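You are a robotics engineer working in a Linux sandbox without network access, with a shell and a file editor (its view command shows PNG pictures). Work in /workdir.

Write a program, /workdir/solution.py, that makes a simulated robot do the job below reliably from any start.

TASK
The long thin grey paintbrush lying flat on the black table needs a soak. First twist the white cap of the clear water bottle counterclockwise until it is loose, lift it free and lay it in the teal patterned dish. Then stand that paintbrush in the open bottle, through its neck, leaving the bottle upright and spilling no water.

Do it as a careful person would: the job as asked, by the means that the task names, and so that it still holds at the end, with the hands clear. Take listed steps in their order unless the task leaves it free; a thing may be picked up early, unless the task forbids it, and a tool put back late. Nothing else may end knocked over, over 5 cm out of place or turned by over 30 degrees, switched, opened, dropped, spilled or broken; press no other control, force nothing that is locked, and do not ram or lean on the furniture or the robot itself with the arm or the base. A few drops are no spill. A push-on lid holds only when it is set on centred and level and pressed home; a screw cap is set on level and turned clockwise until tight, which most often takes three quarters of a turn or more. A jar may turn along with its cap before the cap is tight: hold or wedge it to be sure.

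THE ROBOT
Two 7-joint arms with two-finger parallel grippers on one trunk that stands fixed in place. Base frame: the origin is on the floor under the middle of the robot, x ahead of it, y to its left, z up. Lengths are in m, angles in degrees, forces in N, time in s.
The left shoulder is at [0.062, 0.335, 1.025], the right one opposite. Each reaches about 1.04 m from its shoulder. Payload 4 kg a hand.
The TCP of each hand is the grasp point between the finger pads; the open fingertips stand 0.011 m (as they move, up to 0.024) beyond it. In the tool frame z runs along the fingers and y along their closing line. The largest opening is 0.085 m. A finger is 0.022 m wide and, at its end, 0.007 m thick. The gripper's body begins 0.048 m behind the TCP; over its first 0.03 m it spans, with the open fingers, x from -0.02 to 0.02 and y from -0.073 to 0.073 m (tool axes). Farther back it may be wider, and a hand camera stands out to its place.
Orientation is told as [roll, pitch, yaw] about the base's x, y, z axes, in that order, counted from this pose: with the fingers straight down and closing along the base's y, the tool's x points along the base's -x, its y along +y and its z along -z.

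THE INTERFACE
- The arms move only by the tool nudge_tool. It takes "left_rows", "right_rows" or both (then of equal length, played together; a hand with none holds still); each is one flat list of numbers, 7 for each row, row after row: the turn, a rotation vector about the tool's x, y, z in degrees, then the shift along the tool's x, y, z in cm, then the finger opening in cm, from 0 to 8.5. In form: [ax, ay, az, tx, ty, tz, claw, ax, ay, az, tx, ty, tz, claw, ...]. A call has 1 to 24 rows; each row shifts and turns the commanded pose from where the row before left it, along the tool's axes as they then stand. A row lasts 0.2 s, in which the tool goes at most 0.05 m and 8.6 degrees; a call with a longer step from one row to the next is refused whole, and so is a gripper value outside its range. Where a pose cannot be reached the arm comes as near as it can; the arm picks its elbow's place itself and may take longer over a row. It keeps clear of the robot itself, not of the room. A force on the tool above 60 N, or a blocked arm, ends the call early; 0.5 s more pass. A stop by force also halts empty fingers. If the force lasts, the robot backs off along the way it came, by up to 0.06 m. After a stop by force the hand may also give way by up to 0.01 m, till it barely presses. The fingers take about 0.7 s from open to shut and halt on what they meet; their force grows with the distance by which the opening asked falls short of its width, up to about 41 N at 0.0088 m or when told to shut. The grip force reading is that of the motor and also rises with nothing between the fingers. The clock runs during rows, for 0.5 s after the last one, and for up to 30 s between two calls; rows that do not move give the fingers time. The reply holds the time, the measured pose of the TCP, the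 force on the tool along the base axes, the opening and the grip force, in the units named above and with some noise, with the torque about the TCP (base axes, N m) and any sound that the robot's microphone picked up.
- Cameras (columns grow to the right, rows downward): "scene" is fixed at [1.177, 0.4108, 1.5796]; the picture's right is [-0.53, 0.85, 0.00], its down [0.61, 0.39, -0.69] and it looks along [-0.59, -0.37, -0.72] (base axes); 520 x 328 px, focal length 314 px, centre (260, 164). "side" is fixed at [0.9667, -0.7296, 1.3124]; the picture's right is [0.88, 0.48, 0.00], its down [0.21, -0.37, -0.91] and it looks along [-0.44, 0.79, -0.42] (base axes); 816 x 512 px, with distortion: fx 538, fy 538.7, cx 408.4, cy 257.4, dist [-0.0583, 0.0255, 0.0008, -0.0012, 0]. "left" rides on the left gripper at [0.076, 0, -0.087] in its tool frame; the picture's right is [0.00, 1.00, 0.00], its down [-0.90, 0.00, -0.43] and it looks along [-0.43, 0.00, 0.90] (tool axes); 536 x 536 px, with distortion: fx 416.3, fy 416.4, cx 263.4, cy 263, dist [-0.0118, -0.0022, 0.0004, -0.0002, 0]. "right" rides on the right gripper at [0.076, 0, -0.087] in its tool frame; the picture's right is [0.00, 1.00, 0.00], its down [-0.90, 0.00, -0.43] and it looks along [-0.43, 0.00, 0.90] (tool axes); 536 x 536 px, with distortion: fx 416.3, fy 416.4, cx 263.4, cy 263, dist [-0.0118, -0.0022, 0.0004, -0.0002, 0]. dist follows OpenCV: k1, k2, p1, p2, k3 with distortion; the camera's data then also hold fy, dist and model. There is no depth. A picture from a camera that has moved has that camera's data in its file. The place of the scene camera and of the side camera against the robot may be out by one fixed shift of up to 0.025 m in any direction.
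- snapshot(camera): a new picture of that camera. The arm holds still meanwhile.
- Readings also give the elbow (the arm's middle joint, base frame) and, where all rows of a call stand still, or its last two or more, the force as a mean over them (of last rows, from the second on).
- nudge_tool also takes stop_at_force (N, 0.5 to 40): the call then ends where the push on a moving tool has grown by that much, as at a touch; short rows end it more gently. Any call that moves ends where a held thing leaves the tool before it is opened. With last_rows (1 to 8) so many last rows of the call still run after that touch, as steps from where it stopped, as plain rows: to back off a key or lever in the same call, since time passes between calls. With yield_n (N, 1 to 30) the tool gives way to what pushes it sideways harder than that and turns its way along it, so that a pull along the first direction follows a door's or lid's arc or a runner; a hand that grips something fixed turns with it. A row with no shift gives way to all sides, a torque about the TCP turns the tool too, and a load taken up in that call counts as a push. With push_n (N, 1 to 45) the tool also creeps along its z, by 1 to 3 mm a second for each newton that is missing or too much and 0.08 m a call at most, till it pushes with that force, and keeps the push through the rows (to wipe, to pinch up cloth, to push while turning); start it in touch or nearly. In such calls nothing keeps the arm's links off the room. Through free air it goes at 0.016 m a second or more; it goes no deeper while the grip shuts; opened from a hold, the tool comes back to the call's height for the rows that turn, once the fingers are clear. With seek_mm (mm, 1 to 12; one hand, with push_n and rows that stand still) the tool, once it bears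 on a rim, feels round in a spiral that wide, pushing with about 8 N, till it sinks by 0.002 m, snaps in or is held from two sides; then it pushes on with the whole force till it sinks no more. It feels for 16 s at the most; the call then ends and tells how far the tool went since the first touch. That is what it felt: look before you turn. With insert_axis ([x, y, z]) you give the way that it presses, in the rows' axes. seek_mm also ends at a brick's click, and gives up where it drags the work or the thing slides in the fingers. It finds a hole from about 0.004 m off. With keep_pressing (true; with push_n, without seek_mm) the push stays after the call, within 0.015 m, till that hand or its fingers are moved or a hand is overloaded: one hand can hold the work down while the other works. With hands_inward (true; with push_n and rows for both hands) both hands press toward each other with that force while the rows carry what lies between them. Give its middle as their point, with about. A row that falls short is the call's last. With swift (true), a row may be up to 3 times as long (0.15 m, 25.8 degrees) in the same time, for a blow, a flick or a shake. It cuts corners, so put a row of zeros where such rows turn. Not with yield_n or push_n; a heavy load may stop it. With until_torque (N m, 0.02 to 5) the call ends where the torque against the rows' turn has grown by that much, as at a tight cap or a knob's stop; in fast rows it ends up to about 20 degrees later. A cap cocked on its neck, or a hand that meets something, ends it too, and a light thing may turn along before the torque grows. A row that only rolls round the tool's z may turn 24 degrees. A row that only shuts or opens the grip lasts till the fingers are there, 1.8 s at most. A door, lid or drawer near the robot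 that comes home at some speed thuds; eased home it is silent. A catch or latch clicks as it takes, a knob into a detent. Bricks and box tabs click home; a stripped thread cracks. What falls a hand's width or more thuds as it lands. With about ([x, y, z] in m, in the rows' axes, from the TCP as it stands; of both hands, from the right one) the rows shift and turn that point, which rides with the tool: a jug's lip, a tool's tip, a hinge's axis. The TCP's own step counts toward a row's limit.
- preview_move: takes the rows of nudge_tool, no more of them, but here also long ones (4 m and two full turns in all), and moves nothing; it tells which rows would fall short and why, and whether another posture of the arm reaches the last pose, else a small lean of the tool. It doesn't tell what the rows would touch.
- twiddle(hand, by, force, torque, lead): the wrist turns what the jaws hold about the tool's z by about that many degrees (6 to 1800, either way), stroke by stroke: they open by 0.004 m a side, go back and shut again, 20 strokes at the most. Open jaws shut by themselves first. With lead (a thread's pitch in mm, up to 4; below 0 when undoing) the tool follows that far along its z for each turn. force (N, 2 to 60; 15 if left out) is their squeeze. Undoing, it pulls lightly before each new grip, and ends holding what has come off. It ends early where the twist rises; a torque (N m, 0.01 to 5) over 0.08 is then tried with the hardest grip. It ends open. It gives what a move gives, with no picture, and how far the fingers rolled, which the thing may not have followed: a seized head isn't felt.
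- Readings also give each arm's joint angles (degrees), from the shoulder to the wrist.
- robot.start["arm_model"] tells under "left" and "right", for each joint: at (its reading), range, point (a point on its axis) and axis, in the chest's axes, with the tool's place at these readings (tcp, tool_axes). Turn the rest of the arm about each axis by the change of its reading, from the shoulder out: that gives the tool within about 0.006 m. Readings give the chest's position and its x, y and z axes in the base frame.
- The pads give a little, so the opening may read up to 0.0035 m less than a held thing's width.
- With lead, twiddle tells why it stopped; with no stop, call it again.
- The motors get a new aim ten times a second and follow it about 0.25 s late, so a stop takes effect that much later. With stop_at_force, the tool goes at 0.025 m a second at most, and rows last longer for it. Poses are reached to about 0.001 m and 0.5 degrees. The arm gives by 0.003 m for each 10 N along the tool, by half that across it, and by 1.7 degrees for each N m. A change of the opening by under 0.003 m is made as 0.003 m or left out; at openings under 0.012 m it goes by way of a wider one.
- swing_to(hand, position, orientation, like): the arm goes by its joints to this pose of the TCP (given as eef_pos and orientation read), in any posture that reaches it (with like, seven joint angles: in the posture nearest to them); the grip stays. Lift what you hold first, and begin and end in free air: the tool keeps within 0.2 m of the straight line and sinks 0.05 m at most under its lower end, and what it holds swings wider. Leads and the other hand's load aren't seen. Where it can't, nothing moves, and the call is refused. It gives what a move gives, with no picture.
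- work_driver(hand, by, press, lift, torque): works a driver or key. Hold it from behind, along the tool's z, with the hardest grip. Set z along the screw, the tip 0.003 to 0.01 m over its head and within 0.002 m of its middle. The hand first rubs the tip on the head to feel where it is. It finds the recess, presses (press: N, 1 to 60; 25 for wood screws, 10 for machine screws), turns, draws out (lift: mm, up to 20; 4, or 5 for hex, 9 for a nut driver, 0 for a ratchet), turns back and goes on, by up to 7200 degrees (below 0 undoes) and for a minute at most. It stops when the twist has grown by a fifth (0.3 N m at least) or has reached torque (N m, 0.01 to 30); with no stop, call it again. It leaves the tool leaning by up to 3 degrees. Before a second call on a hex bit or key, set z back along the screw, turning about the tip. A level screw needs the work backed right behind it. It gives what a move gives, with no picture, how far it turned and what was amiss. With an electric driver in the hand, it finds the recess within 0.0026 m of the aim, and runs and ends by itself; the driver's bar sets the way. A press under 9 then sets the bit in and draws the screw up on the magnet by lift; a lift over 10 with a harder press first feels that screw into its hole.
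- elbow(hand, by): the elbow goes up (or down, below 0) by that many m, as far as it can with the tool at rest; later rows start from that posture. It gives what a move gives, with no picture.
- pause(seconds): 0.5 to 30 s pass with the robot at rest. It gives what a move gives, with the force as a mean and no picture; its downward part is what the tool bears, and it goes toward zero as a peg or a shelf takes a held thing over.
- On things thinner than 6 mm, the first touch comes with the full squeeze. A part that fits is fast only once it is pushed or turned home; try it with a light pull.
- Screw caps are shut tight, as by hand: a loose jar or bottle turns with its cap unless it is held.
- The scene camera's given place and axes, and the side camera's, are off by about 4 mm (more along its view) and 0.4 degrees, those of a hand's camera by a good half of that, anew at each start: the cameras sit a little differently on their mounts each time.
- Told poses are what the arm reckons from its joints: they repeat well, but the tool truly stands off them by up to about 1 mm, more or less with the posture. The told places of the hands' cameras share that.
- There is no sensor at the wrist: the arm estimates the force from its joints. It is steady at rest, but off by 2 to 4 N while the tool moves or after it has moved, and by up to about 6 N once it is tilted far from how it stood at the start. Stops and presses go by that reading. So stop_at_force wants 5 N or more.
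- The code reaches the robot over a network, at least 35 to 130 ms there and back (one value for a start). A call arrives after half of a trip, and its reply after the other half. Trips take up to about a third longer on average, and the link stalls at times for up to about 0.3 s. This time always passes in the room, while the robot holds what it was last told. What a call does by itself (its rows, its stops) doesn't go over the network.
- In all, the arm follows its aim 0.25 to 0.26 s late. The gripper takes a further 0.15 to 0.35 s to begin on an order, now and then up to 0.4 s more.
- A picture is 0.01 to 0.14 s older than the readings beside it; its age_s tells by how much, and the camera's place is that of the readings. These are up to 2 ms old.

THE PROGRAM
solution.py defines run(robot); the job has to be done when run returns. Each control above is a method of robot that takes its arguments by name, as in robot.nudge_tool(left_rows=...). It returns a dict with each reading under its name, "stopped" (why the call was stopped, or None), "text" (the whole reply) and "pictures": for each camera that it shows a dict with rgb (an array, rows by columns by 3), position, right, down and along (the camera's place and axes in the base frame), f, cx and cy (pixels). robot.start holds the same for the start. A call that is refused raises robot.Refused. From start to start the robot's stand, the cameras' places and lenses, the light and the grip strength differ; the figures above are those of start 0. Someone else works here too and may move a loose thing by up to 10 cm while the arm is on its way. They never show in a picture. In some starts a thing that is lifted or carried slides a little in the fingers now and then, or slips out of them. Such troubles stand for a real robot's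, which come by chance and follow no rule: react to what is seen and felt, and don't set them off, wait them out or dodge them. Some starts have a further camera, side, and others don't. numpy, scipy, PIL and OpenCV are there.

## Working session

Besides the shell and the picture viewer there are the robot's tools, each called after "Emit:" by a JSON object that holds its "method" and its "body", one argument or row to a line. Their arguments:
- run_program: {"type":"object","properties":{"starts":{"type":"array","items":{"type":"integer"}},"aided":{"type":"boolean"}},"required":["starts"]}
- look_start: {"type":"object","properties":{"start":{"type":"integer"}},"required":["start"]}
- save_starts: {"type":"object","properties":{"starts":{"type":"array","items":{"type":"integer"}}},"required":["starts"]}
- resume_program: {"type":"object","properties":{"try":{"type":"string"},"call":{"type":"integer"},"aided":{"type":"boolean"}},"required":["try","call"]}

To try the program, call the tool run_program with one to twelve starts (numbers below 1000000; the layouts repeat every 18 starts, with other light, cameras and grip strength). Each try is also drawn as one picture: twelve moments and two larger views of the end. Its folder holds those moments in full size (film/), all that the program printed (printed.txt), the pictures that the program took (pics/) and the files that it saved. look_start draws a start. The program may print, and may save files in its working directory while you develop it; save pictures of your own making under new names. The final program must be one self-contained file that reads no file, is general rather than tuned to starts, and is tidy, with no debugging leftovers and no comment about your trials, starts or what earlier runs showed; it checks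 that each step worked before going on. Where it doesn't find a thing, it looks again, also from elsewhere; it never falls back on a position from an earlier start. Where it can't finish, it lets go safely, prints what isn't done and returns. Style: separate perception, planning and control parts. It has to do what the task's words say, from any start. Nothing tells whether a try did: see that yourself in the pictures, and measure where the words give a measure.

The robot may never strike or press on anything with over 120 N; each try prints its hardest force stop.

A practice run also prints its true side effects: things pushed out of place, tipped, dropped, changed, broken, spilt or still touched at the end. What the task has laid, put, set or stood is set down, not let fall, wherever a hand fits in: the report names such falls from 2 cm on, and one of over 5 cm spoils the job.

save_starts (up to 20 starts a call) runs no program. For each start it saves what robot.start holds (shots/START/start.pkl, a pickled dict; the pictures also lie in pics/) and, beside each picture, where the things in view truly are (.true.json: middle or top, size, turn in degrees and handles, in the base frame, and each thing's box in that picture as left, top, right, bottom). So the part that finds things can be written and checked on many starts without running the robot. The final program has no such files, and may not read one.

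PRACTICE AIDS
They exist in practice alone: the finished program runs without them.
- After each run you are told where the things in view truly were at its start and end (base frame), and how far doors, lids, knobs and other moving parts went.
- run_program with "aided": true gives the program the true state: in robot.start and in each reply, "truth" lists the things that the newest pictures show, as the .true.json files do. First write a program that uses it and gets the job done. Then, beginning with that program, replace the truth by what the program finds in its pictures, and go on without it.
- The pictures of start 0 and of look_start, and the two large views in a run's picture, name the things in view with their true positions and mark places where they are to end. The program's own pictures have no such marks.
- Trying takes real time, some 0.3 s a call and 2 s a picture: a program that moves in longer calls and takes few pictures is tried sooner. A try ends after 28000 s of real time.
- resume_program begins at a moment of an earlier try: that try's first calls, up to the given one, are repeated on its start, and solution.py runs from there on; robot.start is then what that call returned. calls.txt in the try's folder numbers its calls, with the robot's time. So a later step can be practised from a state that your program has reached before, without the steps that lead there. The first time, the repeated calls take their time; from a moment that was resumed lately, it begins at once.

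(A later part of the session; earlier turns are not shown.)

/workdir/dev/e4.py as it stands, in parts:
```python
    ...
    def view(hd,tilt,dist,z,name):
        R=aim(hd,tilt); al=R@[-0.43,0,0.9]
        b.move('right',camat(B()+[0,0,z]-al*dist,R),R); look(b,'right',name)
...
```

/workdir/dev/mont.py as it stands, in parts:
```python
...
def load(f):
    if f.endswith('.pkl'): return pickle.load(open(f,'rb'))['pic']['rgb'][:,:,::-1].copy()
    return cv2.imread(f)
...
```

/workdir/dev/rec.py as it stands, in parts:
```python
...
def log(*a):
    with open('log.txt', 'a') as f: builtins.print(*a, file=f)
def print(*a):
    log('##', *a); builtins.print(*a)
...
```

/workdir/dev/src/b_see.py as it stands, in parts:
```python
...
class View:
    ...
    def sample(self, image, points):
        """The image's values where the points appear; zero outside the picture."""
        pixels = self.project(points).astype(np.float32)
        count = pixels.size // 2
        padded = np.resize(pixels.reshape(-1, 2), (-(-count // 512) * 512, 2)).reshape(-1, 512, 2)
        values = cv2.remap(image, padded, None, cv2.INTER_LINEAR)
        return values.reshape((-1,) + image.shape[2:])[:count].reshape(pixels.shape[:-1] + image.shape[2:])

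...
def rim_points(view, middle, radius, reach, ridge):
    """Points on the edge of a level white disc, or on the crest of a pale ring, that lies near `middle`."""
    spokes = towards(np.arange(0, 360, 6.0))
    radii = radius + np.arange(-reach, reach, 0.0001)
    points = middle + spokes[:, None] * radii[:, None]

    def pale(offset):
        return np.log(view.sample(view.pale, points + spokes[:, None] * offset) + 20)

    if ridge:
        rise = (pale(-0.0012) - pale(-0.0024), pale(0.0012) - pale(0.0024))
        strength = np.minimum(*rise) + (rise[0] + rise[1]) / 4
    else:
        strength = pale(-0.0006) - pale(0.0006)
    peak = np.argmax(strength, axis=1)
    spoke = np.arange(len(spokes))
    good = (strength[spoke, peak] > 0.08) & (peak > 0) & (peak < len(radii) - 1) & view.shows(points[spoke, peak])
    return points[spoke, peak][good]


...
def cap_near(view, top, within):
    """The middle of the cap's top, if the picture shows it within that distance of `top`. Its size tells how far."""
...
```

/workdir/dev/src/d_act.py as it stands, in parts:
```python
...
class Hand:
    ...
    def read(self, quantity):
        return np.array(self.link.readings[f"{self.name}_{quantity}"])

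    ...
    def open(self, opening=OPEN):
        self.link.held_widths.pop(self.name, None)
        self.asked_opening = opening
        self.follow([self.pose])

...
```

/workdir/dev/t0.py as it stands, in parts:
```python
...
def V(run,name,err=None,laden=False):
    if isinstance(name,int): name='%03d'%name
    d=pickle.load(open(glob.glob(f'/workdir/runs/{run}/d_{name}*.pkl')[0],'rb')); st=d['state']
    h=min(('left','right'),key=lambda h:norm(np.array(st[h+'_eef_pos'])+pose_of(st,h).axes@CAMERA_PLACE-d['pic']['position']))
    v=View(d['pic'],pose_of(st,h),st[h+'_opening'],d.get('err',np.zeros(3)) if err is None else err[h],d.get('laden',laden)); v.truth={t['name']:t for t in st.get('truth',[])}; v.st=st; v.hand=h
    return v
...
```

```bash
cd /workdir; cat dev/src/e_job.py; cat dev/rec.py; cat dev/t0.py
```

```text
# ----------------------------------------------------------------------------------------------------------------------
# The job
# ----------------------------------------------------------------------------------------------------------------------

ATTEMPTS = 7
MOST_STROKES = 14


class Job:
    """The steps of the job. Each begins with empty hands and by looking, so it can be begun again after trouble."""

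    def __init__(self, robot):
        link = Link(robot)
        self.left, self.right = Hand(link, "left"), Hand(link, "right")
        self.foot = None                # the middle of the bottle's bottom
        self.dish = None
        self.cap_turned = self.brush_offered = False
        self.failed_grips = []          # places on the brush that the fingers could not get round
        self.put_backs = {}             # for a hand that carries something: how to set that down again

    @property
    def table(self):
        return self.foot[2]

    def other(self, hand):
        return self.right if hand is self.left else self.left

    # Getting about

    def withdraw(self, hand):
        """Draw back along the fingers, then rise to the travelling height."""
        pose = hand.pose
        if self.foot is not None and pose.place[2] < self.table + TRAVEL_HEIGHT - 0.02:
            height = self.table + TRAVEL_HEIGHT
            steep = pose.axes[2, 2] < -0.5
            hand.go(backed(pose, height) if steep else shifted(pose, -0.1 * pose.axes[:, 2]), STEADY)
            if not steep:
                hand.rise(height - hand.pose.place[2], BRISK)

    def travel(self, hand, goal):
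        """Go to a pose that is clear of everything on the table."""
        self.withdraw(hand)
        if not hand.is_at(goal):
            hand.go(goal, STEADY if hand.laden else BRISK)
        if not hand.is_at(goal):
            hand.swing(goal)

    def rest(self, hand):
        if not hand.laden:
            self.travel(hand, rest_pose(hand.arm))

    def look_from(self, hand, pose):
        self.travel(hand, pose)
        return hand.look()

    def search(self, *hands):
        """Pictures from one lookout after another, each with the hand that took it."""
        for poses in zip(*(lookouts(hand.arm) for hand in hands)):
            for hand, pose in zip(hands, poses):
                self.rest(self.other(hand))
                yield hand, self.look_from(hand, pose)

    def let_go(self):
        """Set down whatever is carried, open both hands and take them to rest."""
        for hand in (self.right, self.left):
            put_back = self.put_backs.pop(hand, None)
            if put_back and hand.laden:
                self.try_to(put_back)
            if hand.asked_opening == 0:
                self.try_to(hand.open, OPEN if hand.read("opening") > 0.045 else CAP_OPENING)
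            self.try_to(self.withdraw, hand)
            self.try_to(hand.open)
            self.try_to(self.rest, hand)

    @staticmethod
    def try_to(action, *arguments):
        try:
            action(*arguments)
        except Trouble as trouble:
            print(f"Trouble: {trouble}.")
            return False
        return True

    # Finding things

    def cap_from_above(self, top, height, within):
        return cap_near(self.look_from(self.right, viewpoint(self.right.arm, top, height)), top, within)

    def ring_from_above(self, near, within):
        return find_ring(self.look_from(self.right, viewpoint(self.right.arm, near, 0.21)), near, within)

    def locate_bottle(self):
        """Find the bottle by its cap or, once that has been turned, by its open neck. Tells whether the cap is on."""
        for _, view in self.search(self.right):
            if self.cap_turned:
                ring = find_ring(view, self.foot + RING_HEIGHT * UP, 0.14)
                ring = None if ring is None else self.ring_from_above(ring, 0.02)
                if ring is not None:
                    self.foot = at_height(ring, self.table)
                    return False
            expected = 0.95 if self.foot is None else self.table + CAPPED_HEIGHT
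            spread = 0.15 if self.foot is None else 0.05
            for top in spot_caps(view, expected - spread, expected + spread):
                top = self.cap_from_above(top, 0.26 + max(0, expected - top[2]), 0.05)
                top = None if top is None else self.cap_from_above(top, 0.18, 0.012)
                if top is not None:
                    self.foot = at_height(top, self.table if self.cap_turned else top[2] - CAPPED_HEIGHT)
                    return True
        raise Trouble("the bottle is not to be found")

    def locate_dish(self):
        for _, view in self.search(self.right):
            dish = find_dish(view, self.table)
            if dish is not None:
                self.dish = dish
                return
        raise Trouble("the dish is not to be found")

    def locate_loose_cap(self):
        """The cap's middle and heading. A white spot counts if it is still there when seen from straight above."""
        for _, view in self.search(self.right):
            for rough, _ in loose_caps(view, self.table):
                if norm(level(rough - self.right.arm.shoulder)) < 0.95:
                    close = self.look_from(self.right, viewpoint(self.right.arm, rough, 0.34))
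                    for middle, heading in loose_caps(close, self.table):
                        if norm(middle - rough) < 0.02:
                            return middle, heading
        raise Trouble("the cap is not to be found")

    def measure_brush(self, hand, rough):
        """Look at the brush from either side, so that it is placed rightly even if it does not lie flat."""
        z = self.table + BRUSH_RADIUS
        middle, across = along_brush(rough, BRUSH_LENGTH / 2), np.cross(UP, rough.along)
        pose = viewpoint(hand.arm, middle, 0.36, above_centre=9)
        views = [self.look_from(hand, shifted(pose, side * across)) if hand.arm.reaches(shifted(pose, side * across))
                 else self.look_from(hand, pose) for side in (-0.055, 0.055)]
        brushes = [find_brush(view, z) for view in views]
        found = [brush for brush in brushes if brush is not None]
        if len(found) < 2:
            return found[0] if found else None
        line = brush_in_space(views, brushes)
        if line is None:
            return found[-1]
        if max(line.tuft[2], along_brush(line, BRUSH_LENGTH)[2]) > z + 0.012:
            return line
        return Brush((found[0].tuft + found[1].tuft) / 2, unit(found[0].along + found[1].along))

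    def locate_brush(self):
        for hand, view in self.search(self.left, self.right):
            rough = find_brush(view, self.table + BRUSH_RADIUS)
            brush = None if rough is None else self.measure_brush(hand, rough)
            if brush is not None:
                return brush
        raise Trouble("the brush is not to be found")

    # The cap

    def check_cap(self):
        """With the right camera over the bottle: take the cap's exact place, and make sure it has not gone elsewhere."""
        expected = self.foot + CAPPED_HEIGHT * UP
        top = cap_near(self.right.look(), expected, 0.02)
        if top is None or norm(level(top - expected)) > 0.006:
            raise Trouble("the bottle is no longer where it was")
        return top

    def hold_bottle(self):
        """Close the left hand round the bottle's waist while the right camera watches. Gives the cap's top."""
        high, waiting, near, around = bottle_approach(self.left.arm, self.foot)
        self.left.swing(high)
        self.left.move(waiting)
        self.travel(self.right, viewpoint(self.right.arm, self.foot + CAPPED_HEIGHT * UP, 0.18))
        for pose, pace in ((near, STEADY), (around, SLOW)):
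            self.check_cap()
            self.left.move(pose, pace)
        self.check_cap()
        if not self.left.grip(0.055, 0.08):
            raise Trouble("the left hand has not got the bottle")
        top = self.check_cap()
        self.foot = at_height(top, self.table)
        return top

    def cap_comes_off(self):
        """Pull gently. A cap that is still on its thread draws the bottle, and so the left hand, up with it."""
        start, holder_start = self.right.pose, self.left.pose.place[2]
        for pulls in (1, 2):
            self.right.pull_up(0.007)
            if self.left.pose.place[2] - holder_start > 0.001:
                self.right.pull_up(-0.007 * pulls)
                return False
        return self.right.pose.place[2] - start.place[2] > 0.01

    def unscrew_cap(self, top):
        """Turn the cap stroke by stroke till it comes away, and lift it clear of the neck."""
        hand, stroke = self.right, cap_stroke(self.right.arm, top)
        hand.move(shifted(stroke[0], 0.06 * UP))
        hand.open(CAP_OPENING)
        maybe_loose = self.cap_turned
        for _ in range(MOST_STROKES):
            hand.move(stroke[0], STEADY)
            if not hand.grip(0.025, 0.042):
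                raise Trouble("the right hand has not got the cap")
            if maybe_loose and self.cap_comes_off():
                break
            self.cap_turned, maybe_loose = True, False
            hand.follow([shifted(pose, hand.pose.place - stroke[0].place) for pose in stroke[1:]])
            if self.cap_comes_off():
                break
            hand.open(CAP_OPENING)
            stroke = [shifted(pose, stroke[-1].place - stroke[0].place) for pose in stroke]
            hand.follow([Pose(stroke[0].place, pose.axes) for pose in stroke[::-1]])
        else:
            raise Trouble("the cap does not come loose")
        hand.rise(0.03, SLOW)

    def pick_up_cap(self):
        middle, heading = self.locate_loose_cap()
        hand, pose = self.right, cap_grasp(self.right.arm, middle, heading, self.table, self.foot, self.dish)
        self.travel(hand, backed(pose, self.table + TRAVEL_HEIGHT))
        hand.open(CAP_OPENING)
        hand.move(backed(pose, pose.place[2] + 0.04), STEADY)
        if hand.feel_down(pose, 0.004) > 0.002:
            hand.rise(0.004, CREEP)
        if not hand.grip(0.022, 0.048):
            raise Trouble("the right hand has not got the cap")
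        self.withdraw(hand)

    def set_cap_down(self, pose):
        hand = self.right
        if hand.feel_down(shifted(pose, -0.015 * UP), 0.025) > 0.04:
            raise Trouble("something is in the cap's way")
        hand.open(CAP_OPENING)
        self.withdraw(hand)
        hand.open()

    def carry_cap_to_dish(self):
        """Bring the cap down over the dish's middle, looking on the way whether the dish is still there."""
        hand = self.right
        tilt = min(angle_between(hand.pose.axes[:, 2], -UP), 40)
        for _ in range(3):
            pose = cap_laying(hand.arm, self.dish.middle, self.foot, tilt)
            hand.go(Pose(at_height(pose.place, self.table + TRAVEL_HEIGHT), pose.axes), STEADY)
            for height in (0.11, 0.025):
                hand.move(shifted(pose, height * UP), STEADY)
                if not dish_unmoved(hand.look(), self.dish):
                    self.locate_dish()
                    break
            else:
                return pose
        raise Trouble("the dish does not stay in one place")

    def cap_is_in_dish(self):
        for height in (0.36, 0.42):
            view = self.look_from(self.right, viewpoint(self.right.arm, self.dish.middle, height, above_centre=6))
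            self.dish = find_dish(view, self.table) or self.dish
            if any(inside_dish(self.dish, middle) > 0.005 for middle, _ in loose_caps(view, self.table)):
                return True
        return False

    def lay_cap_in_dish(self):
        capped = self.locate_bottle()
        self.locate_dish()
        if capped:
            self.unscrew_cap(self.hold_bottle())
        else:
            self.pick_up_cap()
        self.put_backs[self.right] = self.put_cap_aside
        self.set_cap_down(self.carry_cap_to_dish())
        if not self.cap_is_in_dish():
            raise Trouble("the cap is not in the dish")

    def put_cap_aside(self):
        """Set the cap on the table, on the robot's side of the bottle."""
        hand = self.right
        pose = cap_laying(hand.arm, self.foot + 0.1 * unit(level(self.dish.middle - self.foot)), self.foot, 32)
        self.travel(hand, Pose(at_height(pose.place, self.table + TRAVEL_HEIGHT), pose.axes))
        hand.move(shifted(pose, 0.05 * UP), STEADY)
        self.set_cap_down(pose)

    # The brush

    def pick_up_brush(self):
        """Take the brush by the end of its handle and lift it. Gives the hand and its grasp."""
        unconfirmed = None
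        for _ in range(3):
            brush = self.locate_brush()
            grasp = brush_grasp((self.left.arm, self.right.arm), brush, self.foot, self.failed_grips)
            hand = self.left if grasp.arm is self.left.arm else self.right
            self.rest(self.other(hand))
            self.travel(hand, backed(grasp.pose, self.table + TRAVEL_HEIGHT))
            hand.open(BRUSH_OPENING)
            hand.move(backed(grasp.pose, grasp.pose.place[2] + 0.035), STEADY)
            overrun = handle_overrun(hand.look(), brush)
            end = along_brush(brush, BRUSH_LENGTH)
            if overrun is not None or (unconfirmed is not None and norm(end - unconfirmed) < 0.008):
                return hand, self.grip_brush(hand, grasp._replace(pose=shifted(grasp.pose, (overrun or 0) * brush.along)))
            unconfirmed = end
            self.withdraw(hand)
            hand.open()
        raise Trouble("the brush does not stay in one place")

    def grip_brush(self, hand, grasp):
        """Feel down to the table, ease off it and shut the fingers on the handle."""
        spare = 0.006
        hand.move(shifted(grasp.pose, 0.015 * UP), SLOW)
        short = hand.feel_down(shifted(grasp.pose, -spare * UP), 2 * spare)
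        if short > 0.001:
            hand.rise(0.001, CREEP)
        if short > 2 * spare + 0.002 or not hand.grip(0.004, 0.016):
            self.failed_grips.append(grasp.pose.place + grasp.pose.axes @ grasp.hold.point)
            hand.open(BRUSH_OPENING)
            raise Trouble(f"the {hand.name} hand has not got the brush")
        grasp = grasp._replace(pose=hand.pose)
        self.put_backs[hand] = lambda: self.put_brush_back(hand, grasp)
        hand.go(backed(hand.pose, hand.pose.place[2] + 0.03), SLOW)
        self.withdraw(hand)
        return grasp

    def carry_brush(self, hand, hold, goal):
        """Take the brush to a pose with its tip kept over everything on the table."""
        raised = tip_kept_over(hold, self.table + BOTTLE_HEIGHT + 0.02)
        hand.go(raised(hand.pose), SLOW)
        hand.go(goal, STEADY, adjust=raised)
        hand.move(goal, STEADY)

    def put_brush_back(self, hand, grasp):
        self.carry_brush(hand, grasp.hold, backed(grasp.pose, self.table + TRAVEL_HEIGHT))
        hand.move(backed(grasp.pose, grasp.pose.place[2] + 0.03), STEADY)
        hand.feel_down(grasp.pose, 0.01)
        hand.open(BRUSH_OPENING)

    def sight_brush(self, hand, hold):
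        """Have the other camera find the neck and the hanging tuft. Gives the bottle's foot and the true hold."""
        watcher, views, sights = self.other(hand), [], []
        ring = self.foot + RING_HEIGHT * UP
        for pose in side_views(watcher.arm, ring):
            views.append(self.look_from(watcher, pose))
            seen = find_ring(views[-1], ring, 0.12)
            if seen is not None:
                sights.append((views[-1].eye, seen))
            grip, tuft = held_brush(hand.pose, hold)
            tuft = tuft_in_space(views, grip, tuft)
            if tuft is not None and len(sights) > 1:
                eyes, rings = (np.array(column) for column in zip(*sights[-2:]))
                ring, miss = meeting_point(eyes, unit(rings - eyes))
                sure = miss < 0.002 and abs(ring[2] - rings[-1, 2]) < 0.008
                return (ring if sure else rings[-1]) - RING_HEIGHT * UP, \
                    Hold(hold.point, unit(tuft - grip) @ hand.pose.axes, norm(tuft - grip) + TUFT)
        raise Trouble("the brush's tip and the neck cannot both be made out")

    def aim_brush(self, hand, grasp):
        """Hang the brush straight over the neck. Gives the true hold."""
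        hold = grasp.hold
        for _ in range(4):
            tip = self.foot + (BOTTLE_HEIGHT + 0.025) * UP
            self.carry_brush(hand, hold, hanging_pose(hold, grasp.heading, tip))
            self.foot, hold = self.sight_brush(hand, hold)
            if norm(level(held_brush(hand.pose, hold)[1] - self.foot)) < 0.008:
                return hold
        raise Trouble("the brush does not stay over the neck")

    def insert_brush(self, hand, grasp):
        """Lower the tip into the neck, see that it has gone in, lower the brush to the bottom and let go."""
        watcher = self.other(hand)
        for _ in range(3):
            hold = self.aim_brush(hand, grasp)
            mouth = self.foot + BOTTLE_HEIGHT * UP
            hand.move(hanging_pose(hold, grasp.heading, mouth + 0.012 * UP), SLOW)
            hand.feel_down(hanging_pose(hold, grasp.heading, mouth - 0.025 * UP), 0.003)
            if tuft_in_neck(watcher.look(), *held_brush(hand.pose, hold), self.foot + RING_HEIGHT * UP):
                if hand.feel_down(standing_pose(hold, grasp.heading, self.foot), 0.005, SLOW) < 0.015:
                    hand.open(0.04)
                    hand.rise(0.06, SLOW)
                    return
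            grasp = grasp._replace(hold=hold)
        raise Trouble("the brush does not go in")

    def brush_is_in_bottle(self):
        ring = self.foot + RING_HEIGHT * UP
        for pose in side_views(self.right.arm, ring)[1:3]:
            view = self.look_from(self.right, pose)
            seen = find_ring(view, ring, 0.012)
            if seen is not None and handle_in_neck(view, seen):
                return True
        return False

    def stand_brush_in_bottle(self):
        if self.brush_offered and self.brush_is_in_bottle():
            return
        if self.locate_bottle():
            raise Trouble("the cap is still on the bottle")
        hand, grasp = self.pick_up_brush()
        self.brush_offered = True
        self.insert_brush(hand, grasp)
        self.let_go()
        if not self.brush_is_in_bottle():
            raise Trouble("the brush cannot be seen in the bottle")


def run(robot):
    job = Job(robot)
    steps = [(job.lay_cap_in_dish, "take the cap off and lay it in the dish"),
             (job.stand_brush_in_bottle, "stand the brush in the bottle")]
    for hand in (job.left, job.right):
        job.try_to(hand.get_ready)
    for number, (step, _) in enumerate(steps):
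        for _ in range(ATTEMPTS):
            done = job.try_to(step)
            job.let_go()
            if done:
                break
        else:
            print("Not done: " + "; ".join(words for _, words in steps[number:]) + ".")
            return
    print("Done: the cap lies in the dish and the brush stands in the bottle.")


# ---- development recorder
import pickle, builtins, traceback
np.set_printoptions(precision=4, suppress=True, linewidth=220)
def log(*a):
    with open('log.txt', 'a') as f: builtins.print(*a, file=f)
def print(*a):
    log('##', *a); builtins.print(*a)
_call, _look, _init, _run = Link.call, Hand.look, Job.__init__, run
STATE = {'n': 0, 'k': 0}
def where():
    return '>'.join(f.name for f in traceback.extract_stack()[:-2] if hasattr(Job, f.name) and f.name not in ('try_to', 'lay_cap_in_dish', 'stand_brush_in_bottle'))
def call(self, control, **k):
    STATE['n'] += 1
    try: return _call(self, control, **k)
    finally:
        r = self.readings
        if control != 'snapshot':
            h = 'left' if 'left_rows' in k or k.get('hand') == 'left' else 'right'
            log(STATE['n'], '%.0f' % r['clock'], where(), control[:5], h[0], len(k.get(h + '_rows', [])) // 7, r[h + '_eef_pos'], r[h + '_opening'], 'F', r[h + '_force'], 'T', r[h + '_wrist_torque'], 'q', np.round(r[h + '_joint angles']).astype(int), 'Lz', r['left_eef_pos'][2], (r['stopped'] or '')[:90])
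Link.call = call
def look(self):
    v = _look(self); STATE['k'] += 1; r = self.link.readings
    pickle.dump(dict(pic=r['pictures'][self.name], state={k: x for k, x in r.items() if k not in ('pictures', 'arm_model')}, err=self.mount_error, laden=self.laden), open('d_%03d.pkl' % STATE['k'], 'wb'))
    log('   pic', STATE['k'], self.name, where()); return v
Hand.look = look
def short(x):
    if isinstance(x, np.ndarray): return str(x.round(4)).replace('\n', '')
    if isinstance(x, (tuple, list)): return '(' + ' '.join(short(y) for y in x) + ')'
    if isinstance(x, Arm): return x.name
    return '%.4f' % x if isinstance(x, float) else str(x)
def traced(f):
    def g(*a, **k):
        o = f(*a, **k); o = list(o) if hasattr(o, '__next__') else o
        log('      ', f.__name__, short(o)); return o
    return g
for _n in 'measure_mount_error spot_caps cap_near find_ring find_dish dish_unmoved loose_caps find_brush brush_in_space handle_overrun tuft_in_space tuft_in_neck handle_in_neck brush_grasp cap_grasp'.split():
    globals()[_n] = traced(globals()[_n])
import pickle,glob,os,time,json
exec(''.join(open(f'/workdir/dev/src/{n}.py').read() for n in('a_head','b_see','c_plan')))
np.set_printoptions(precision=4,suppress=True,linewidth=200)
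def pose_of(st,h): return Pose(np.array(st[h+'_eef_pos']),Rotation.from_euler('xyz',st[h+'_orientation'],degrees=True).as_matrix()@FINGERS_DOWN)
def V(run,name,err=None,laden=False):
    if isinstance(name,int): name='%03d'%name
    d=pickle.load(open(glob.glob(f'/workdir/runs/{run}/d_{name}*.pkl')[0],'rb')); st=d['state']
    h=min(('left','right'),key=lambda h:norm(np.array(st[h+'_eef_pos'])+pose_of(st,h).axes@CAMERA_PLACE-d['pic']['position']))
    v=View(d['pic'],pose_of(st,h),st[h+'_opening'],d.get('err',np.zeros(3)) if err is None else err[h],d.get('laden',laden)); v.truth={t['name']:t for t in st.get('truth',[])}; v.st=st; v.hand=h
    return v
def calib(run):
    f=f'/tmp/cal_{run}.pkl'
    if not os.path.exists(f): pickle.dump({'left':measure_mount_error([V(run,'01'),V(run,'19')]),'right':measure_mount_error([V(run,'02'),V(run,'03')])},open(f,'wb'))
    return pickle.load(open(f,'rb'))
```

```bash
cd /workdir; ls runs; ls runs/008_start3 | head -80; grep -n "##\|cap_near\|find_ring\|spot_caps\|pic \|measure_mount" runs/008_start3/log.txt | cut -c1-200 | head -120
```

```text
002_start0
003_start0
004_start0
005_start0
005_start1
005_start2
005_start3
005_start4
005_start5
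006_start0
006_start1
006_start2
006_start3
006_start4
006_start5
006_start6
006_start7
007_start0
008_start1
008_start10
008_start11
008_start12
008_start2
008_start3
008_start4
008_start5
008_start6
008_start7
008_start8
008_start9
calls.txt
d_001.pkl
d_002.pkl
d_003.pkl
d_004.pkl
d_005.pkl
d_006.pkl
d_007.pkl
d_008.pkl
d_009.pkl
d_010.pkl
d_011.pkl
d_012.pkl
d_013.pkl
d_014.pkl
d_015.pkl
d_016.pkl
d_017.pkl
d_018.pkl
d_019.pkl
d_020.pkl
d_021.pkl
d_022.pkl
d_023.pkl
d_024.pkl
d_025.pkl
d_026.pkl
d_027.pkl
d_028.pkl
d_029.pkl
d_030.pkl
d_031.pkl
d_032.pkl
d_033.pkl
d_034.pkl
d_035.pkl
d_036.pkl
d_037.pkl
d_038.pkl
d_039.pkl
d_040.pkl
d_041.pkl
d_042.pkl
d_043.pkl
d_044.pkl
d_045.pkl
d_046.pkl
d_047.pkl
d_048.pkl
d_049.pkl
d_050.pkl
d_051.pkl
d_052.pkl
d_053.pkl
d_054.pkl
d_055.pkl
d_056.pkl
d_057.pkl
d_058.pkl
d_059.pkl
d_060.pkl
d_061.pkl
d_062.pkl
d_063.pkl
d_064.pkl
d_065.pkl
d_066.pkl
d_067.pkl
d_068.pkl
d_069.pkl
d_070.pkl
d_071.pkl
d_072.pkl
d_073.pkl
d_074.pkl
d_075.pkl
d_076.pkl
d_077.pkl
d_078.pkl
d_079.pkl
1:   pic 1 left 
3:   pic 2 left 
4:       measure_mount_error [ 0.0007 -0.0009  0.0033]
5:   pic 3 right 
7:   pic 4 right 
8:       measure_mount_error [ 0.0014  0.     -0.0047]
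10:   pic 5 right locate_bottle>search>look_from
11:       spot_caps ([ 0.8231 -0.03    1.0406] [ 0.7669 -0.0955  0.9596])
13:   pic 6 right locate_bottle>cap_from_above>look_from
14:       cap_near None
16:   pic 7 right locate_bottle>cap_from_above>look_from
17:       cap_near [ 0.7671 -0.0937  0.9816]
19:   pic 8 right locate_bottle>cap_from_above>look_from
20:       cap_near [ 0.7656 -0.0909  0.9902]
22:   pic 9 right locate_dish>search>look_from
27:   pic 10 right hold_bottle>check_cap
28:       cap_near [ 0.7655 -0.0908  0.9907]
30:   pic 11 right hold_bottle>check_cap
31:       cap_near [ 0.7653 -0.0907  0.9913]
33:   pic 12 right hold_bottle>check_cap
34:       cap_near None
35:## Trouble: the bottle is no longer where it was.
43:   pic 13 right locate_bottle>search>look_from
44:       spot_caps ([ 0.766  -0.0966  0.9617])
46:   pic 14 right locate_bottle>cap_from_above>look_from
47:       cap_near [ 0.7676 -0.0932  0.9869]
49:   pic 15 right locate_bottle>cap_from_above>look_from
50:       cap_near [ 0.766  -0.0912  0.9886]
52:   pic 16 right locate_dish>search>look_from
57:   pic 17 right hold_bottle>check_cap
58:       cap_near None
59:## Trouble: the bottle is no longer where it was.
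67:   pic 18 right locate_bottle>search>look_from
68:       spot_caps ([ 0.8264 -0.0251  1.0342] [ 0.7696 -0.0921  0.9513])
70:   pic 19 right locate_bottle>cap_from_above>look_from
71:       cap_near None
73:   pic 20 right locate_bottle>cap_from_above>look_from
74:       cap_near [ 0.7678 -0.0933  0.9816]
76:   pic 21 right locate_bottle>cap_from_above>look_from
77:       cap_near [ 0.7684 -0.0898  0.9754]
79:   pic 22 right locate_dish>search>look_from
84:   pic 23 right hold_bottle>check_cap
85:       cap_near [ 0.7682 -0.0923  0.9684]
87:   pic 24 right hold_bottle>check_cap
88:       cap_near None
89:## Trouble: the bottle is no longer where it was.
97:   pic 25 right locate_bottle>search>look_from
98:       spot_caps ([0.8528 0.0103 0.9836] [ 0.7664 -0.0959  0.9599])
100:   pic 26 right locate_bottle>cap_from_above>look_from
101:       cap_near None
103:   pic 27 right locate_bottle>cap_from_above>look_from
104:       cap_near [ 0.7674 -0.0933  0.9834]
106:   pic 28 right locate_bottle>cap_from_above>look_from
107:       cap_near [ 0.766  -0.0911  0.9868]
109:   pic 29 right locate_dish>search>look_from
114:   pic 30 right hold_bottle>check_cap
115:       cap_near [ 0.7672 -0.0926  0.9736]
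117:   pic 31 right hold_bottle>check_cap
118:       cap_near [ 0.7655 -0.0905  0.9886]
120:   pic 32 right hold_bottle>check_cap
121:       cap_near [ 0.7667 -0.0901  0.9819]
123:   pic 33 right hold_bottle>check_cap
124:       cap_near [ 0.7677 -0.0953  0.972 ]
158:   pic 34 right carry_cap_to_dish
161:   pic 35 right carry_cap_to_dish
168:   pic 36 right cap_is_in_dish>look_from
179:   pic 37 right locate_bottle>search>look_from
180:       find_ring None
181:       spot_caps ()
183:   pic 38 right locate_bottle>search>look_from
184:       find_ring None
185:       spot_caps ()
187:   pic 39 right locate_bottle>search>look_from
188:       find_ring None
189:       spot_caps ()
191:   pic 40 right locate_bottle>search>look_from
192:       find_ring None
193:       spot_caps ()
195:   pic 41 right locate_bottle>search>look_from
196:       find_ring None
197:       spot_caps ([0.9925 0.17   1.0138])
199:   pic 42 right locate_bottle>cap_from_above>look_from
200:       cap_near None
201:## Trouble: the bottle is not to be found.
206:   pic 43 right locate_bottle>search>look_from
207:       find_ring None
208:       spot_caps ([ 0.83   -0.0211  1.0277])
210:   pic 44 right locate_bottle>cap_from_above>look_from
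211:       cap_near None
213:   pic 45 right locate_bottle>search>look_from
214:       find_ring None
215:       spot_caps ()
217:   pic 46 right locate_bottle>search>look_from
218:       find_ring None
219:       spot_caps ()
221:   pic 47 right locate_bottle>search>look_from
222:       find_ring None
223:       spot_caps ()
225:   pic 48 right locate_bottle>search>look_from
226:       find_ring None
227:       spot_caps ([1.019  0.0417 0.9476] [0.8889 0.2707 0.9524] [0.9949 0.1698 1.0135])
229:   pic 49 right locate_bottle>cap_from_above>look_from
230:       cap_near None
232:   pic 50 right locate_bottle>cap_from_above>look_from
233:       cap_near None
235:   pic 51 right locate_bottle>cap_from_above>look_from
236:       cap_near None
237:## Trouble: the bottle is not to be found.
242:   pic 52 right locate_bottle>search>look_from
243:       find_ring None
244:       spot_caps ()
246:   pic 53 right locate_bottle>search>look_from
247:       find_ring None
248:       spot_caps ()
250:   pic 54 right locate_bottle>search>look_from
251:       find_ring None
252:       spot_caps ()
254:   pic 55 right locate_bottle>search>look_from
255:       find_ring None
256:       spot_caps ([ 1.0173 -0.0358  0.9511])
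```

```bash
cd /workdir; cat > /tmp/show.py <<'EOF'
import sys; exec(open('/workdir/dev/t0.py').read())
run=sys.argv[1]; ims=[]
for n in sys.argv[3:]:
    d=pickle.load(open(f'/workdir/runs/{run}/d_%03d.pkl'%int(n),'rb')); im=np.ascontiguousarray(np.asarray(d['pic']['rgb'],np.uint8)[...,::-1]); cv2.putText(im,n,(5,25),0,0.8,(0,255,255),2); ims.append(im)
c=int(sys.argv[2])
while len(ims)%c: ims.append(np.zeros_like(ims[0]))
cv2.imwrite('/tmp/show.png',np.vstack([np.hstack(ims[i:i+c]) for i in range(0,len(ims),c)]))
EOF
python3 /tmp/show.py 008_start3 3 5 7 8 12 23 37
```

```text
(no output)
```

View /tmp/show.png

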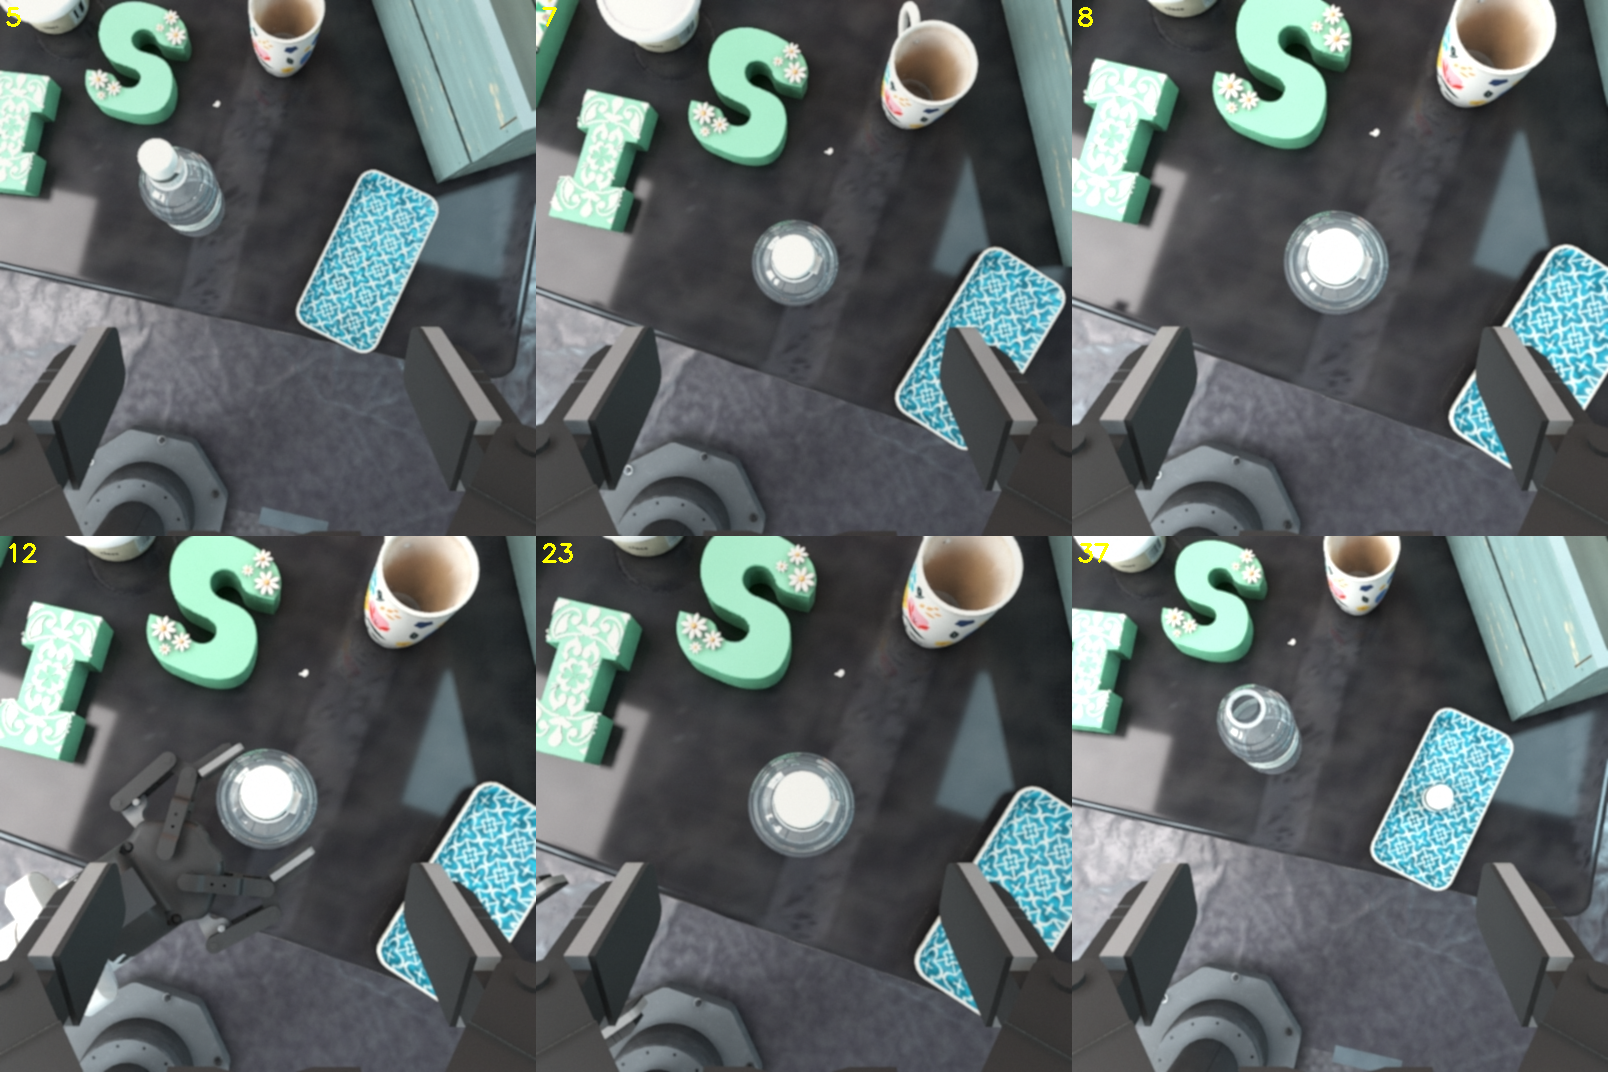

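```bash
cd /workdir; for s in 1 2 3 4 5 6 7 8 9 10 11 12; do echo "s$s: $(grep 'cap_near' runs/008_start$s/log.txt | head -7 | sed 's/ *cap_near //' | tr '\n' ' ' | cut -c1-220)"; done
cat > /tmp/z.py <<'EOF'
exec(open('/workdir/dev/t0.py').read())
ims=[]
for s in range(1,13):
    run=f'008_start{s}'
    L=open(f'/workdir/runs/{run}/log.txt').read().split('\n')
    ns=[int(l.split()[1]) for l in L if l.strip().startswith('pic') and 'check_cap' in l]
    n=ns[0]
    d=pickle.load(open(f'/workdir/runs/{run}/d_%03d.pkl'%n,'rb')); im=np.asarray(d['pic']['rgb'],np.uint8)[...,::-1]
    im=cv2.resize(np.ascontiguousarray(im[210:320,210:320]),None,fx=3.5,fy=3.5,interpolation=cv2.INTER_CUBIC); cv2.putText(im,str(s),(5,25),0,0.8,(0,255,255),2); ims.append(im)
cv2.imwrite('/tmp/show.png',np.vstack([np.hstack(ims[i:i+4]) for i in range(0,12,4)]))
EOF
python3 /tmp/z.py
```

```text
s1: [ 0.7659 -0.1425  0.9809] None [ 0.7661 -0.1408  0.9815] None None [ 0.769  -0.1408  0.956 ] [ 0.7691 -0.1406  0.953 ] 
s2: [ 0.7162 -0.1401  0.978 ] None None None None [ 0.7188 -0.1389  0.9535] [ 0.7189 -0.1391  0.9517] 
s3: None [ 0.7671 -0.0937  0.9816] [ 0.7656 -0.0909  0.9902] [ 0.7655 -0.0908  0.9907] [ 0.7653 -0.0907  0.9913] None [ 0.7676 -0.0932  0.9869] 
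s4: None [ 0.7685 -0.1397  0.9493] [ 0.7689 -0.1399  0.9509] [ 0.7689 -0.1397  0.952 ] [ 0.7687 -0.1396  0.952 ] [ 0.7688 -0.1397  0.9515] [ 0.7693 -0.1403  0.9536] 
s5: [ 0.7198 -0.1412  0.9536] [ 0.7195 -0.1403  0.9516] [ 0.7194 -0.1403  0.9505] [ 0.7196 -0.1406  0.9526] [ 0.7196 -0.1405  0.953 ] [ 0.7201 -0.141   0.953 ] 
s6: None [ 0.7695 -0.0898  0.9531] [ 0.7696 -0.09    0.9526] [ 0.7697 -0.0899  0.9522] [ 0.7696 -0.09    0.9521] [ 0.7695 -0.0899  0.952 ] [ 0.7702 -0.09    0.9535] 
s7: None [ 0.7686 -0.1389  0.9518] [ 0.769  -0.1389  0.9524] [ 0.7688 -0.1391  0.9518] [ 0.7692 -0.1392  0.9528] [ 0.7693 -0.1392  0.9526] [ 0.7695 -0.1396  0.9536] 
s8: [ 0.7193 -0.1396  0.9506] [ 0.719  -0.1396  0.9517] [ 0.7188 -0.1393  0.9515] [ 0.7191 -0.1395  0.9514] [ 0.7191 -0.1395  0.9512] [ 0.7194 -0.14    0.9522] 
s9: None [ 0.7697 -0.0891  0.956 ] [ 0.7696 -0.0895  0.951 ] [ 0.7697 -0.0897  0.9514] [ 0.7697 -0.0897  0.9516] [ 0.7696 -0.0896  0.9514] [ 0.7707 -0.0892  0.9526] 
s10: None [ 0.7691 -0.1391  0.9511] [ 0.7689 -0.1391  0.9511] [ 0.7691 -0.1393  0.9518] [ 0.7689 -0.1392  0.9513] [ 0.769  -0.1393  0.951 ] [ 0.7698 -0.1396  0.9515] 
s11: [ 0.7167 -0.1428  0.979 ] [ 0.7172 -0.1404  0.975 ] None [ 0.7197 -0.1412  0.9552] [ 0.7196 -0.141   0.9545] [ 0.7195 -0.1409  0.954 ] [ 0.7194 -0.141   0.9544] 
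s12: None [ 0.7691 -0.0889  0.9527] None [ 0.7687 -0.0889  0.954 ] [ 0.769  -0.0897  0.9517] [ 0.769  -0.0897  0.9526] [ 0.769  -0.0895  0.9522] 
```

View /tmp/show.png

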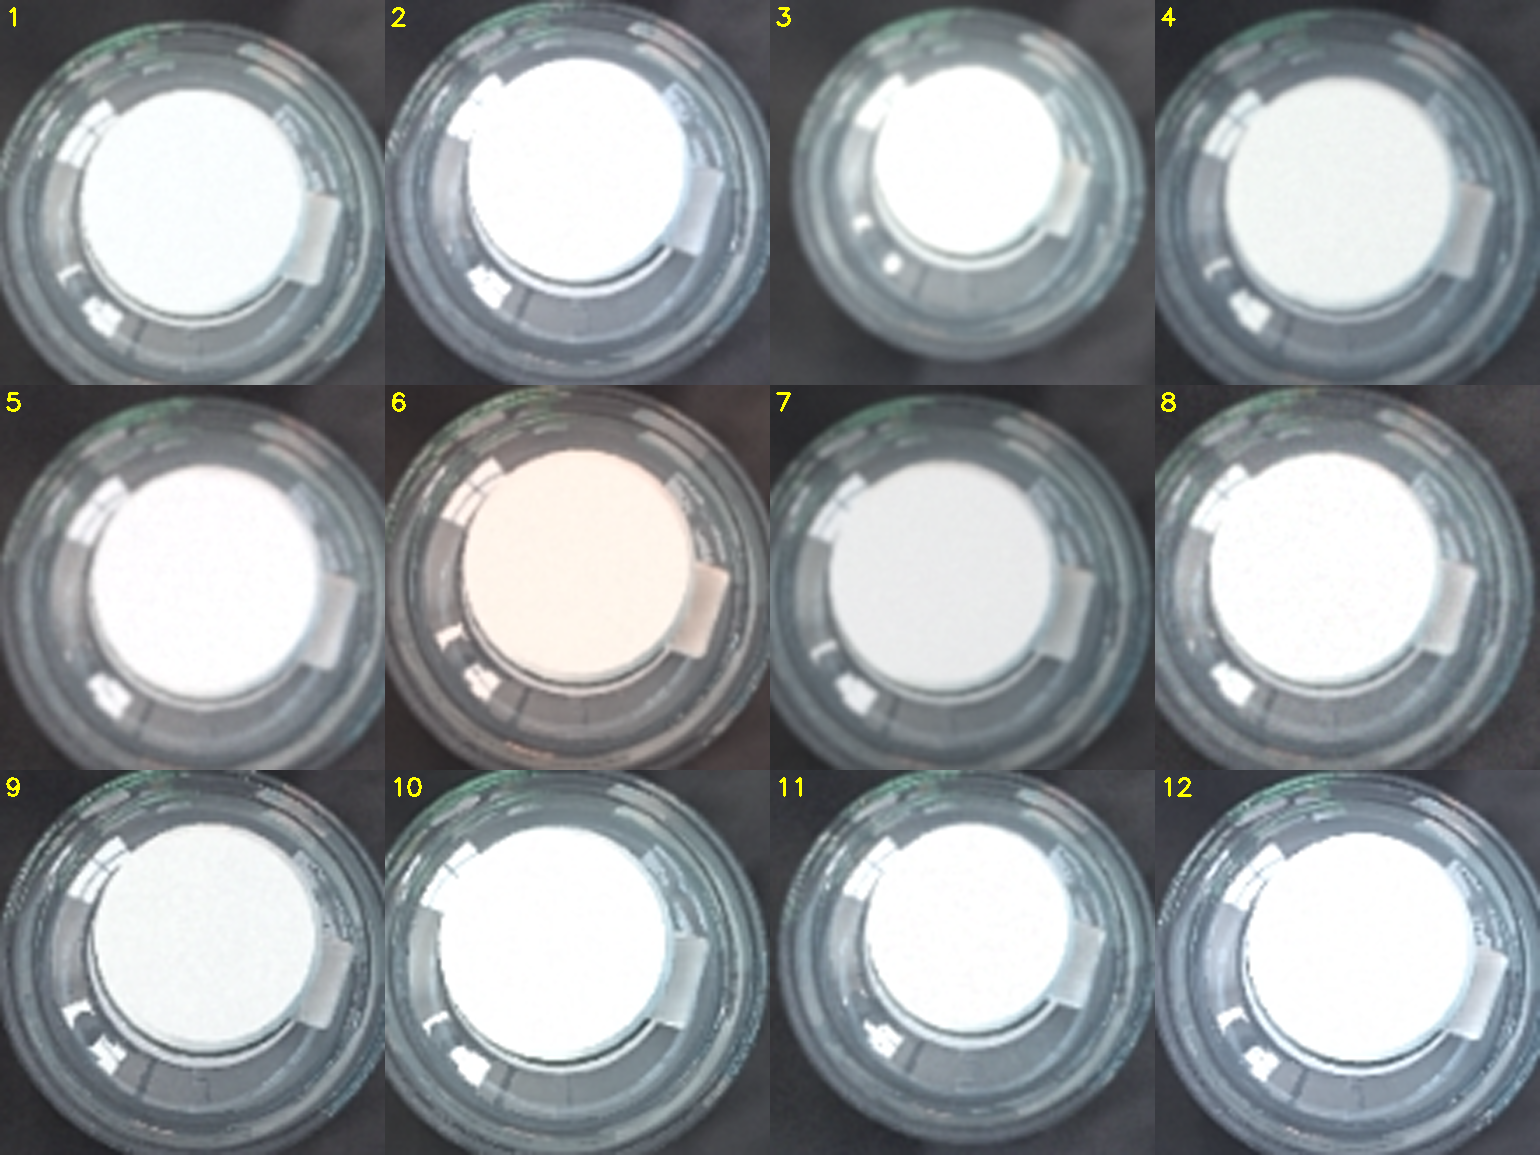

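```bash
cd /workdir; python3 - <<'EOF'
p='dev/src/b_see.py'; s=open(p).read()
s=s.replace("""        strength = pale(-0.0006) - pale(0.0006)
""","""        unbroken = np.minimum.accumulate(pale(-0.0008), axis=1) > np.log(view.sample(view.pale, middle) + 20) - 0.15
        strength = (pale(-0.0006) - pale(0.0006)) * unbroken
""")
open(p,'w').write(s)
EOF
cat > /tmp/z.py <<'EOF'
exec(open('/workdir/dev/t0.py').read())
B={0:(0.77,-0.09),1:(0.77,-0.14),2:(0.72,-0.14)}
for s in range(1,13):
    run=f'008_start{s}'
    L=open(f'/workdir/runs/{run}/log.txt').read().split('\n')
    ns=[int(l.split()[1]) for l in L if l.strip().startswith('pic') and ('check_cap' in l or 'cap_from_above' in l) and int(l.split()[1])<34]
    out=[]
    for n in ns:
        v=V(run,n); t=np.array([*B[s%3],0.953])
        for dz in (0,):
            c=cap_near(v,t+[0.003,0,0.02],0.05)
            out.append('%d(h%.2f):'%(n,v.eye[2]-0.953)+('None' if c is None else '%.0f,%.0f,%.0f'%tuple(1000*(c-t))))
    print(s,' '.join(out))
EOF
python3 /tmp/z.py
```

```text
1 6(h0.27):-1,-1,2 7(h0.21):-1,-1,0 9(h0.27):-1,-1,2 10(h0.21):-1,-1,2 12(h0.30):-6,-7,12 15(h0.26):-1,-1,2 16(h0.19):-1,-1,-0 18(h0.18):-1,-1,-0 19(h0.18):-1,-1,-0 20(h0.18):-1,-1,-1 21(h0.18):-1,-2,2
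2 6(h0.26):-1,1,1 7(h0.21):-1,1,-1 8(h0.41):-1,2,7 10(h0.26):None 13(h0.26):None 15(h0.26):-1,1,0 16(h0.19):-1,1,-2 18(h0.19):-1,1,0 19(h0.19):-1,1,-1 20(h0.19):-1,1,-0 21(h0.19):-0,1,-0
3 6(h0.35):0,1,9 7(h0.27):0,-1,2 8(h0.21):-0,-2,1 10(h0.22):-0,-2,2 11(h0.22):-0,-2,1 12(h0.22):0,-2,0 14(h0.30):1,-1,2 15(h0.22):0,-2,0 17(h0.22):0,-2,-0 19(h0.35):1,2,13 20(h0.30):1,-1,2 21(h0.21):0,-1,0 23(h0.21):0,-1,-1 24(h0.21):-0,-1,-1 26(h0.29):2,3,13 27(h0.29):0,-1,3 28(h0.21):0,-2,1 30(h0.22):-0,-1,1 31(h0.22):-0,-1,0 32(h0.22):-0,-1,0 33(h0.22):0,-5,1
4 6(h0.40):-3,2,8 7(h0.26):-1,0,-4 8(h0.17):-1,0,-2 10(h0.18):-1,0,-1 11(h0.18):-1,0,-1 12(h0.18):-1,0,-2 13(h0.18):-1,-0,0
5 6(h0.26):-0,-1,1 7(h0.18):-1,-0,-2 9(h0.18):-1,-0,-2 10(h0.18):-0,-1,-0 11(h0.18):-0,-0,0 12(h0.18):0,-1,-0
6 6(h0.35):-0,2,9 7(h0.26):-0,0,-2 8(h0.18):-0,0,-1 10(h0.18):-0,0,-1 11(h0.18):-0,0,-1 12(h0.18):-0,0,-1 13(h0.18):0,-0,0
7 6(h0.38):-1,3,8 7(h0.26):-1,1,-2 8(h0.18):-1,1,-1 10(h0.18):-1,1,-2 11(h0.18):-1,1,-1 12(h0.18):-1,1,-1 13(h0.18):-0,0,0
8 6(h0.26):-1,0,-3 7(h0.18):-1,0,-2 9(h0.18):-1,1,-2 10(h0.18):-1,1,-2 11(h0.18):-1,1,-2 12(h0.18):-1,0,-1
9 6(h0.32):2,5,15 7(h0.26):-0,0,-3 8(h0.18):-0,1,-3 10(h0.18):-0,0,-3 11(h0.18):-0,0,-2 12(h0.18):-0,0,-2 13(h0.18):1,1,-1
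10 6(h0.39):-1,3,8 7(h0.25):-1,1,-3 8(h0.18):-1,1,-2 10(h0.18):-1,1,-2 11(h0.18):-1,1,-2 12(h0.18):-1,1,-2 13(h0.18):-0,0,-2
11 6(h0.26):-1,-1,3 7(h0.20):-0,-1,2 9(h0.20):-0,-1,0 11(h0.28):-0,-1,1 12(h0.18):-0,-1,1 14(h0.18):-0,-1,1 15(h0.18):-0,-1,1 16(h0.18):-1,-1,1 17(h0.18):-1,-2,1
12 6(h0.34):-1,4,11 7(h0.26):-1,1,-1 8(h0.18):-1,1,-1 10(h0.26):-1,1,-0 11(h0.18):-1,0,-1 13(h0.18):-1,0,-1 14(h0.18):-1,0,-1 15(h0.18):-1,0,-2 16(h0.18):-1,-2,-1
```

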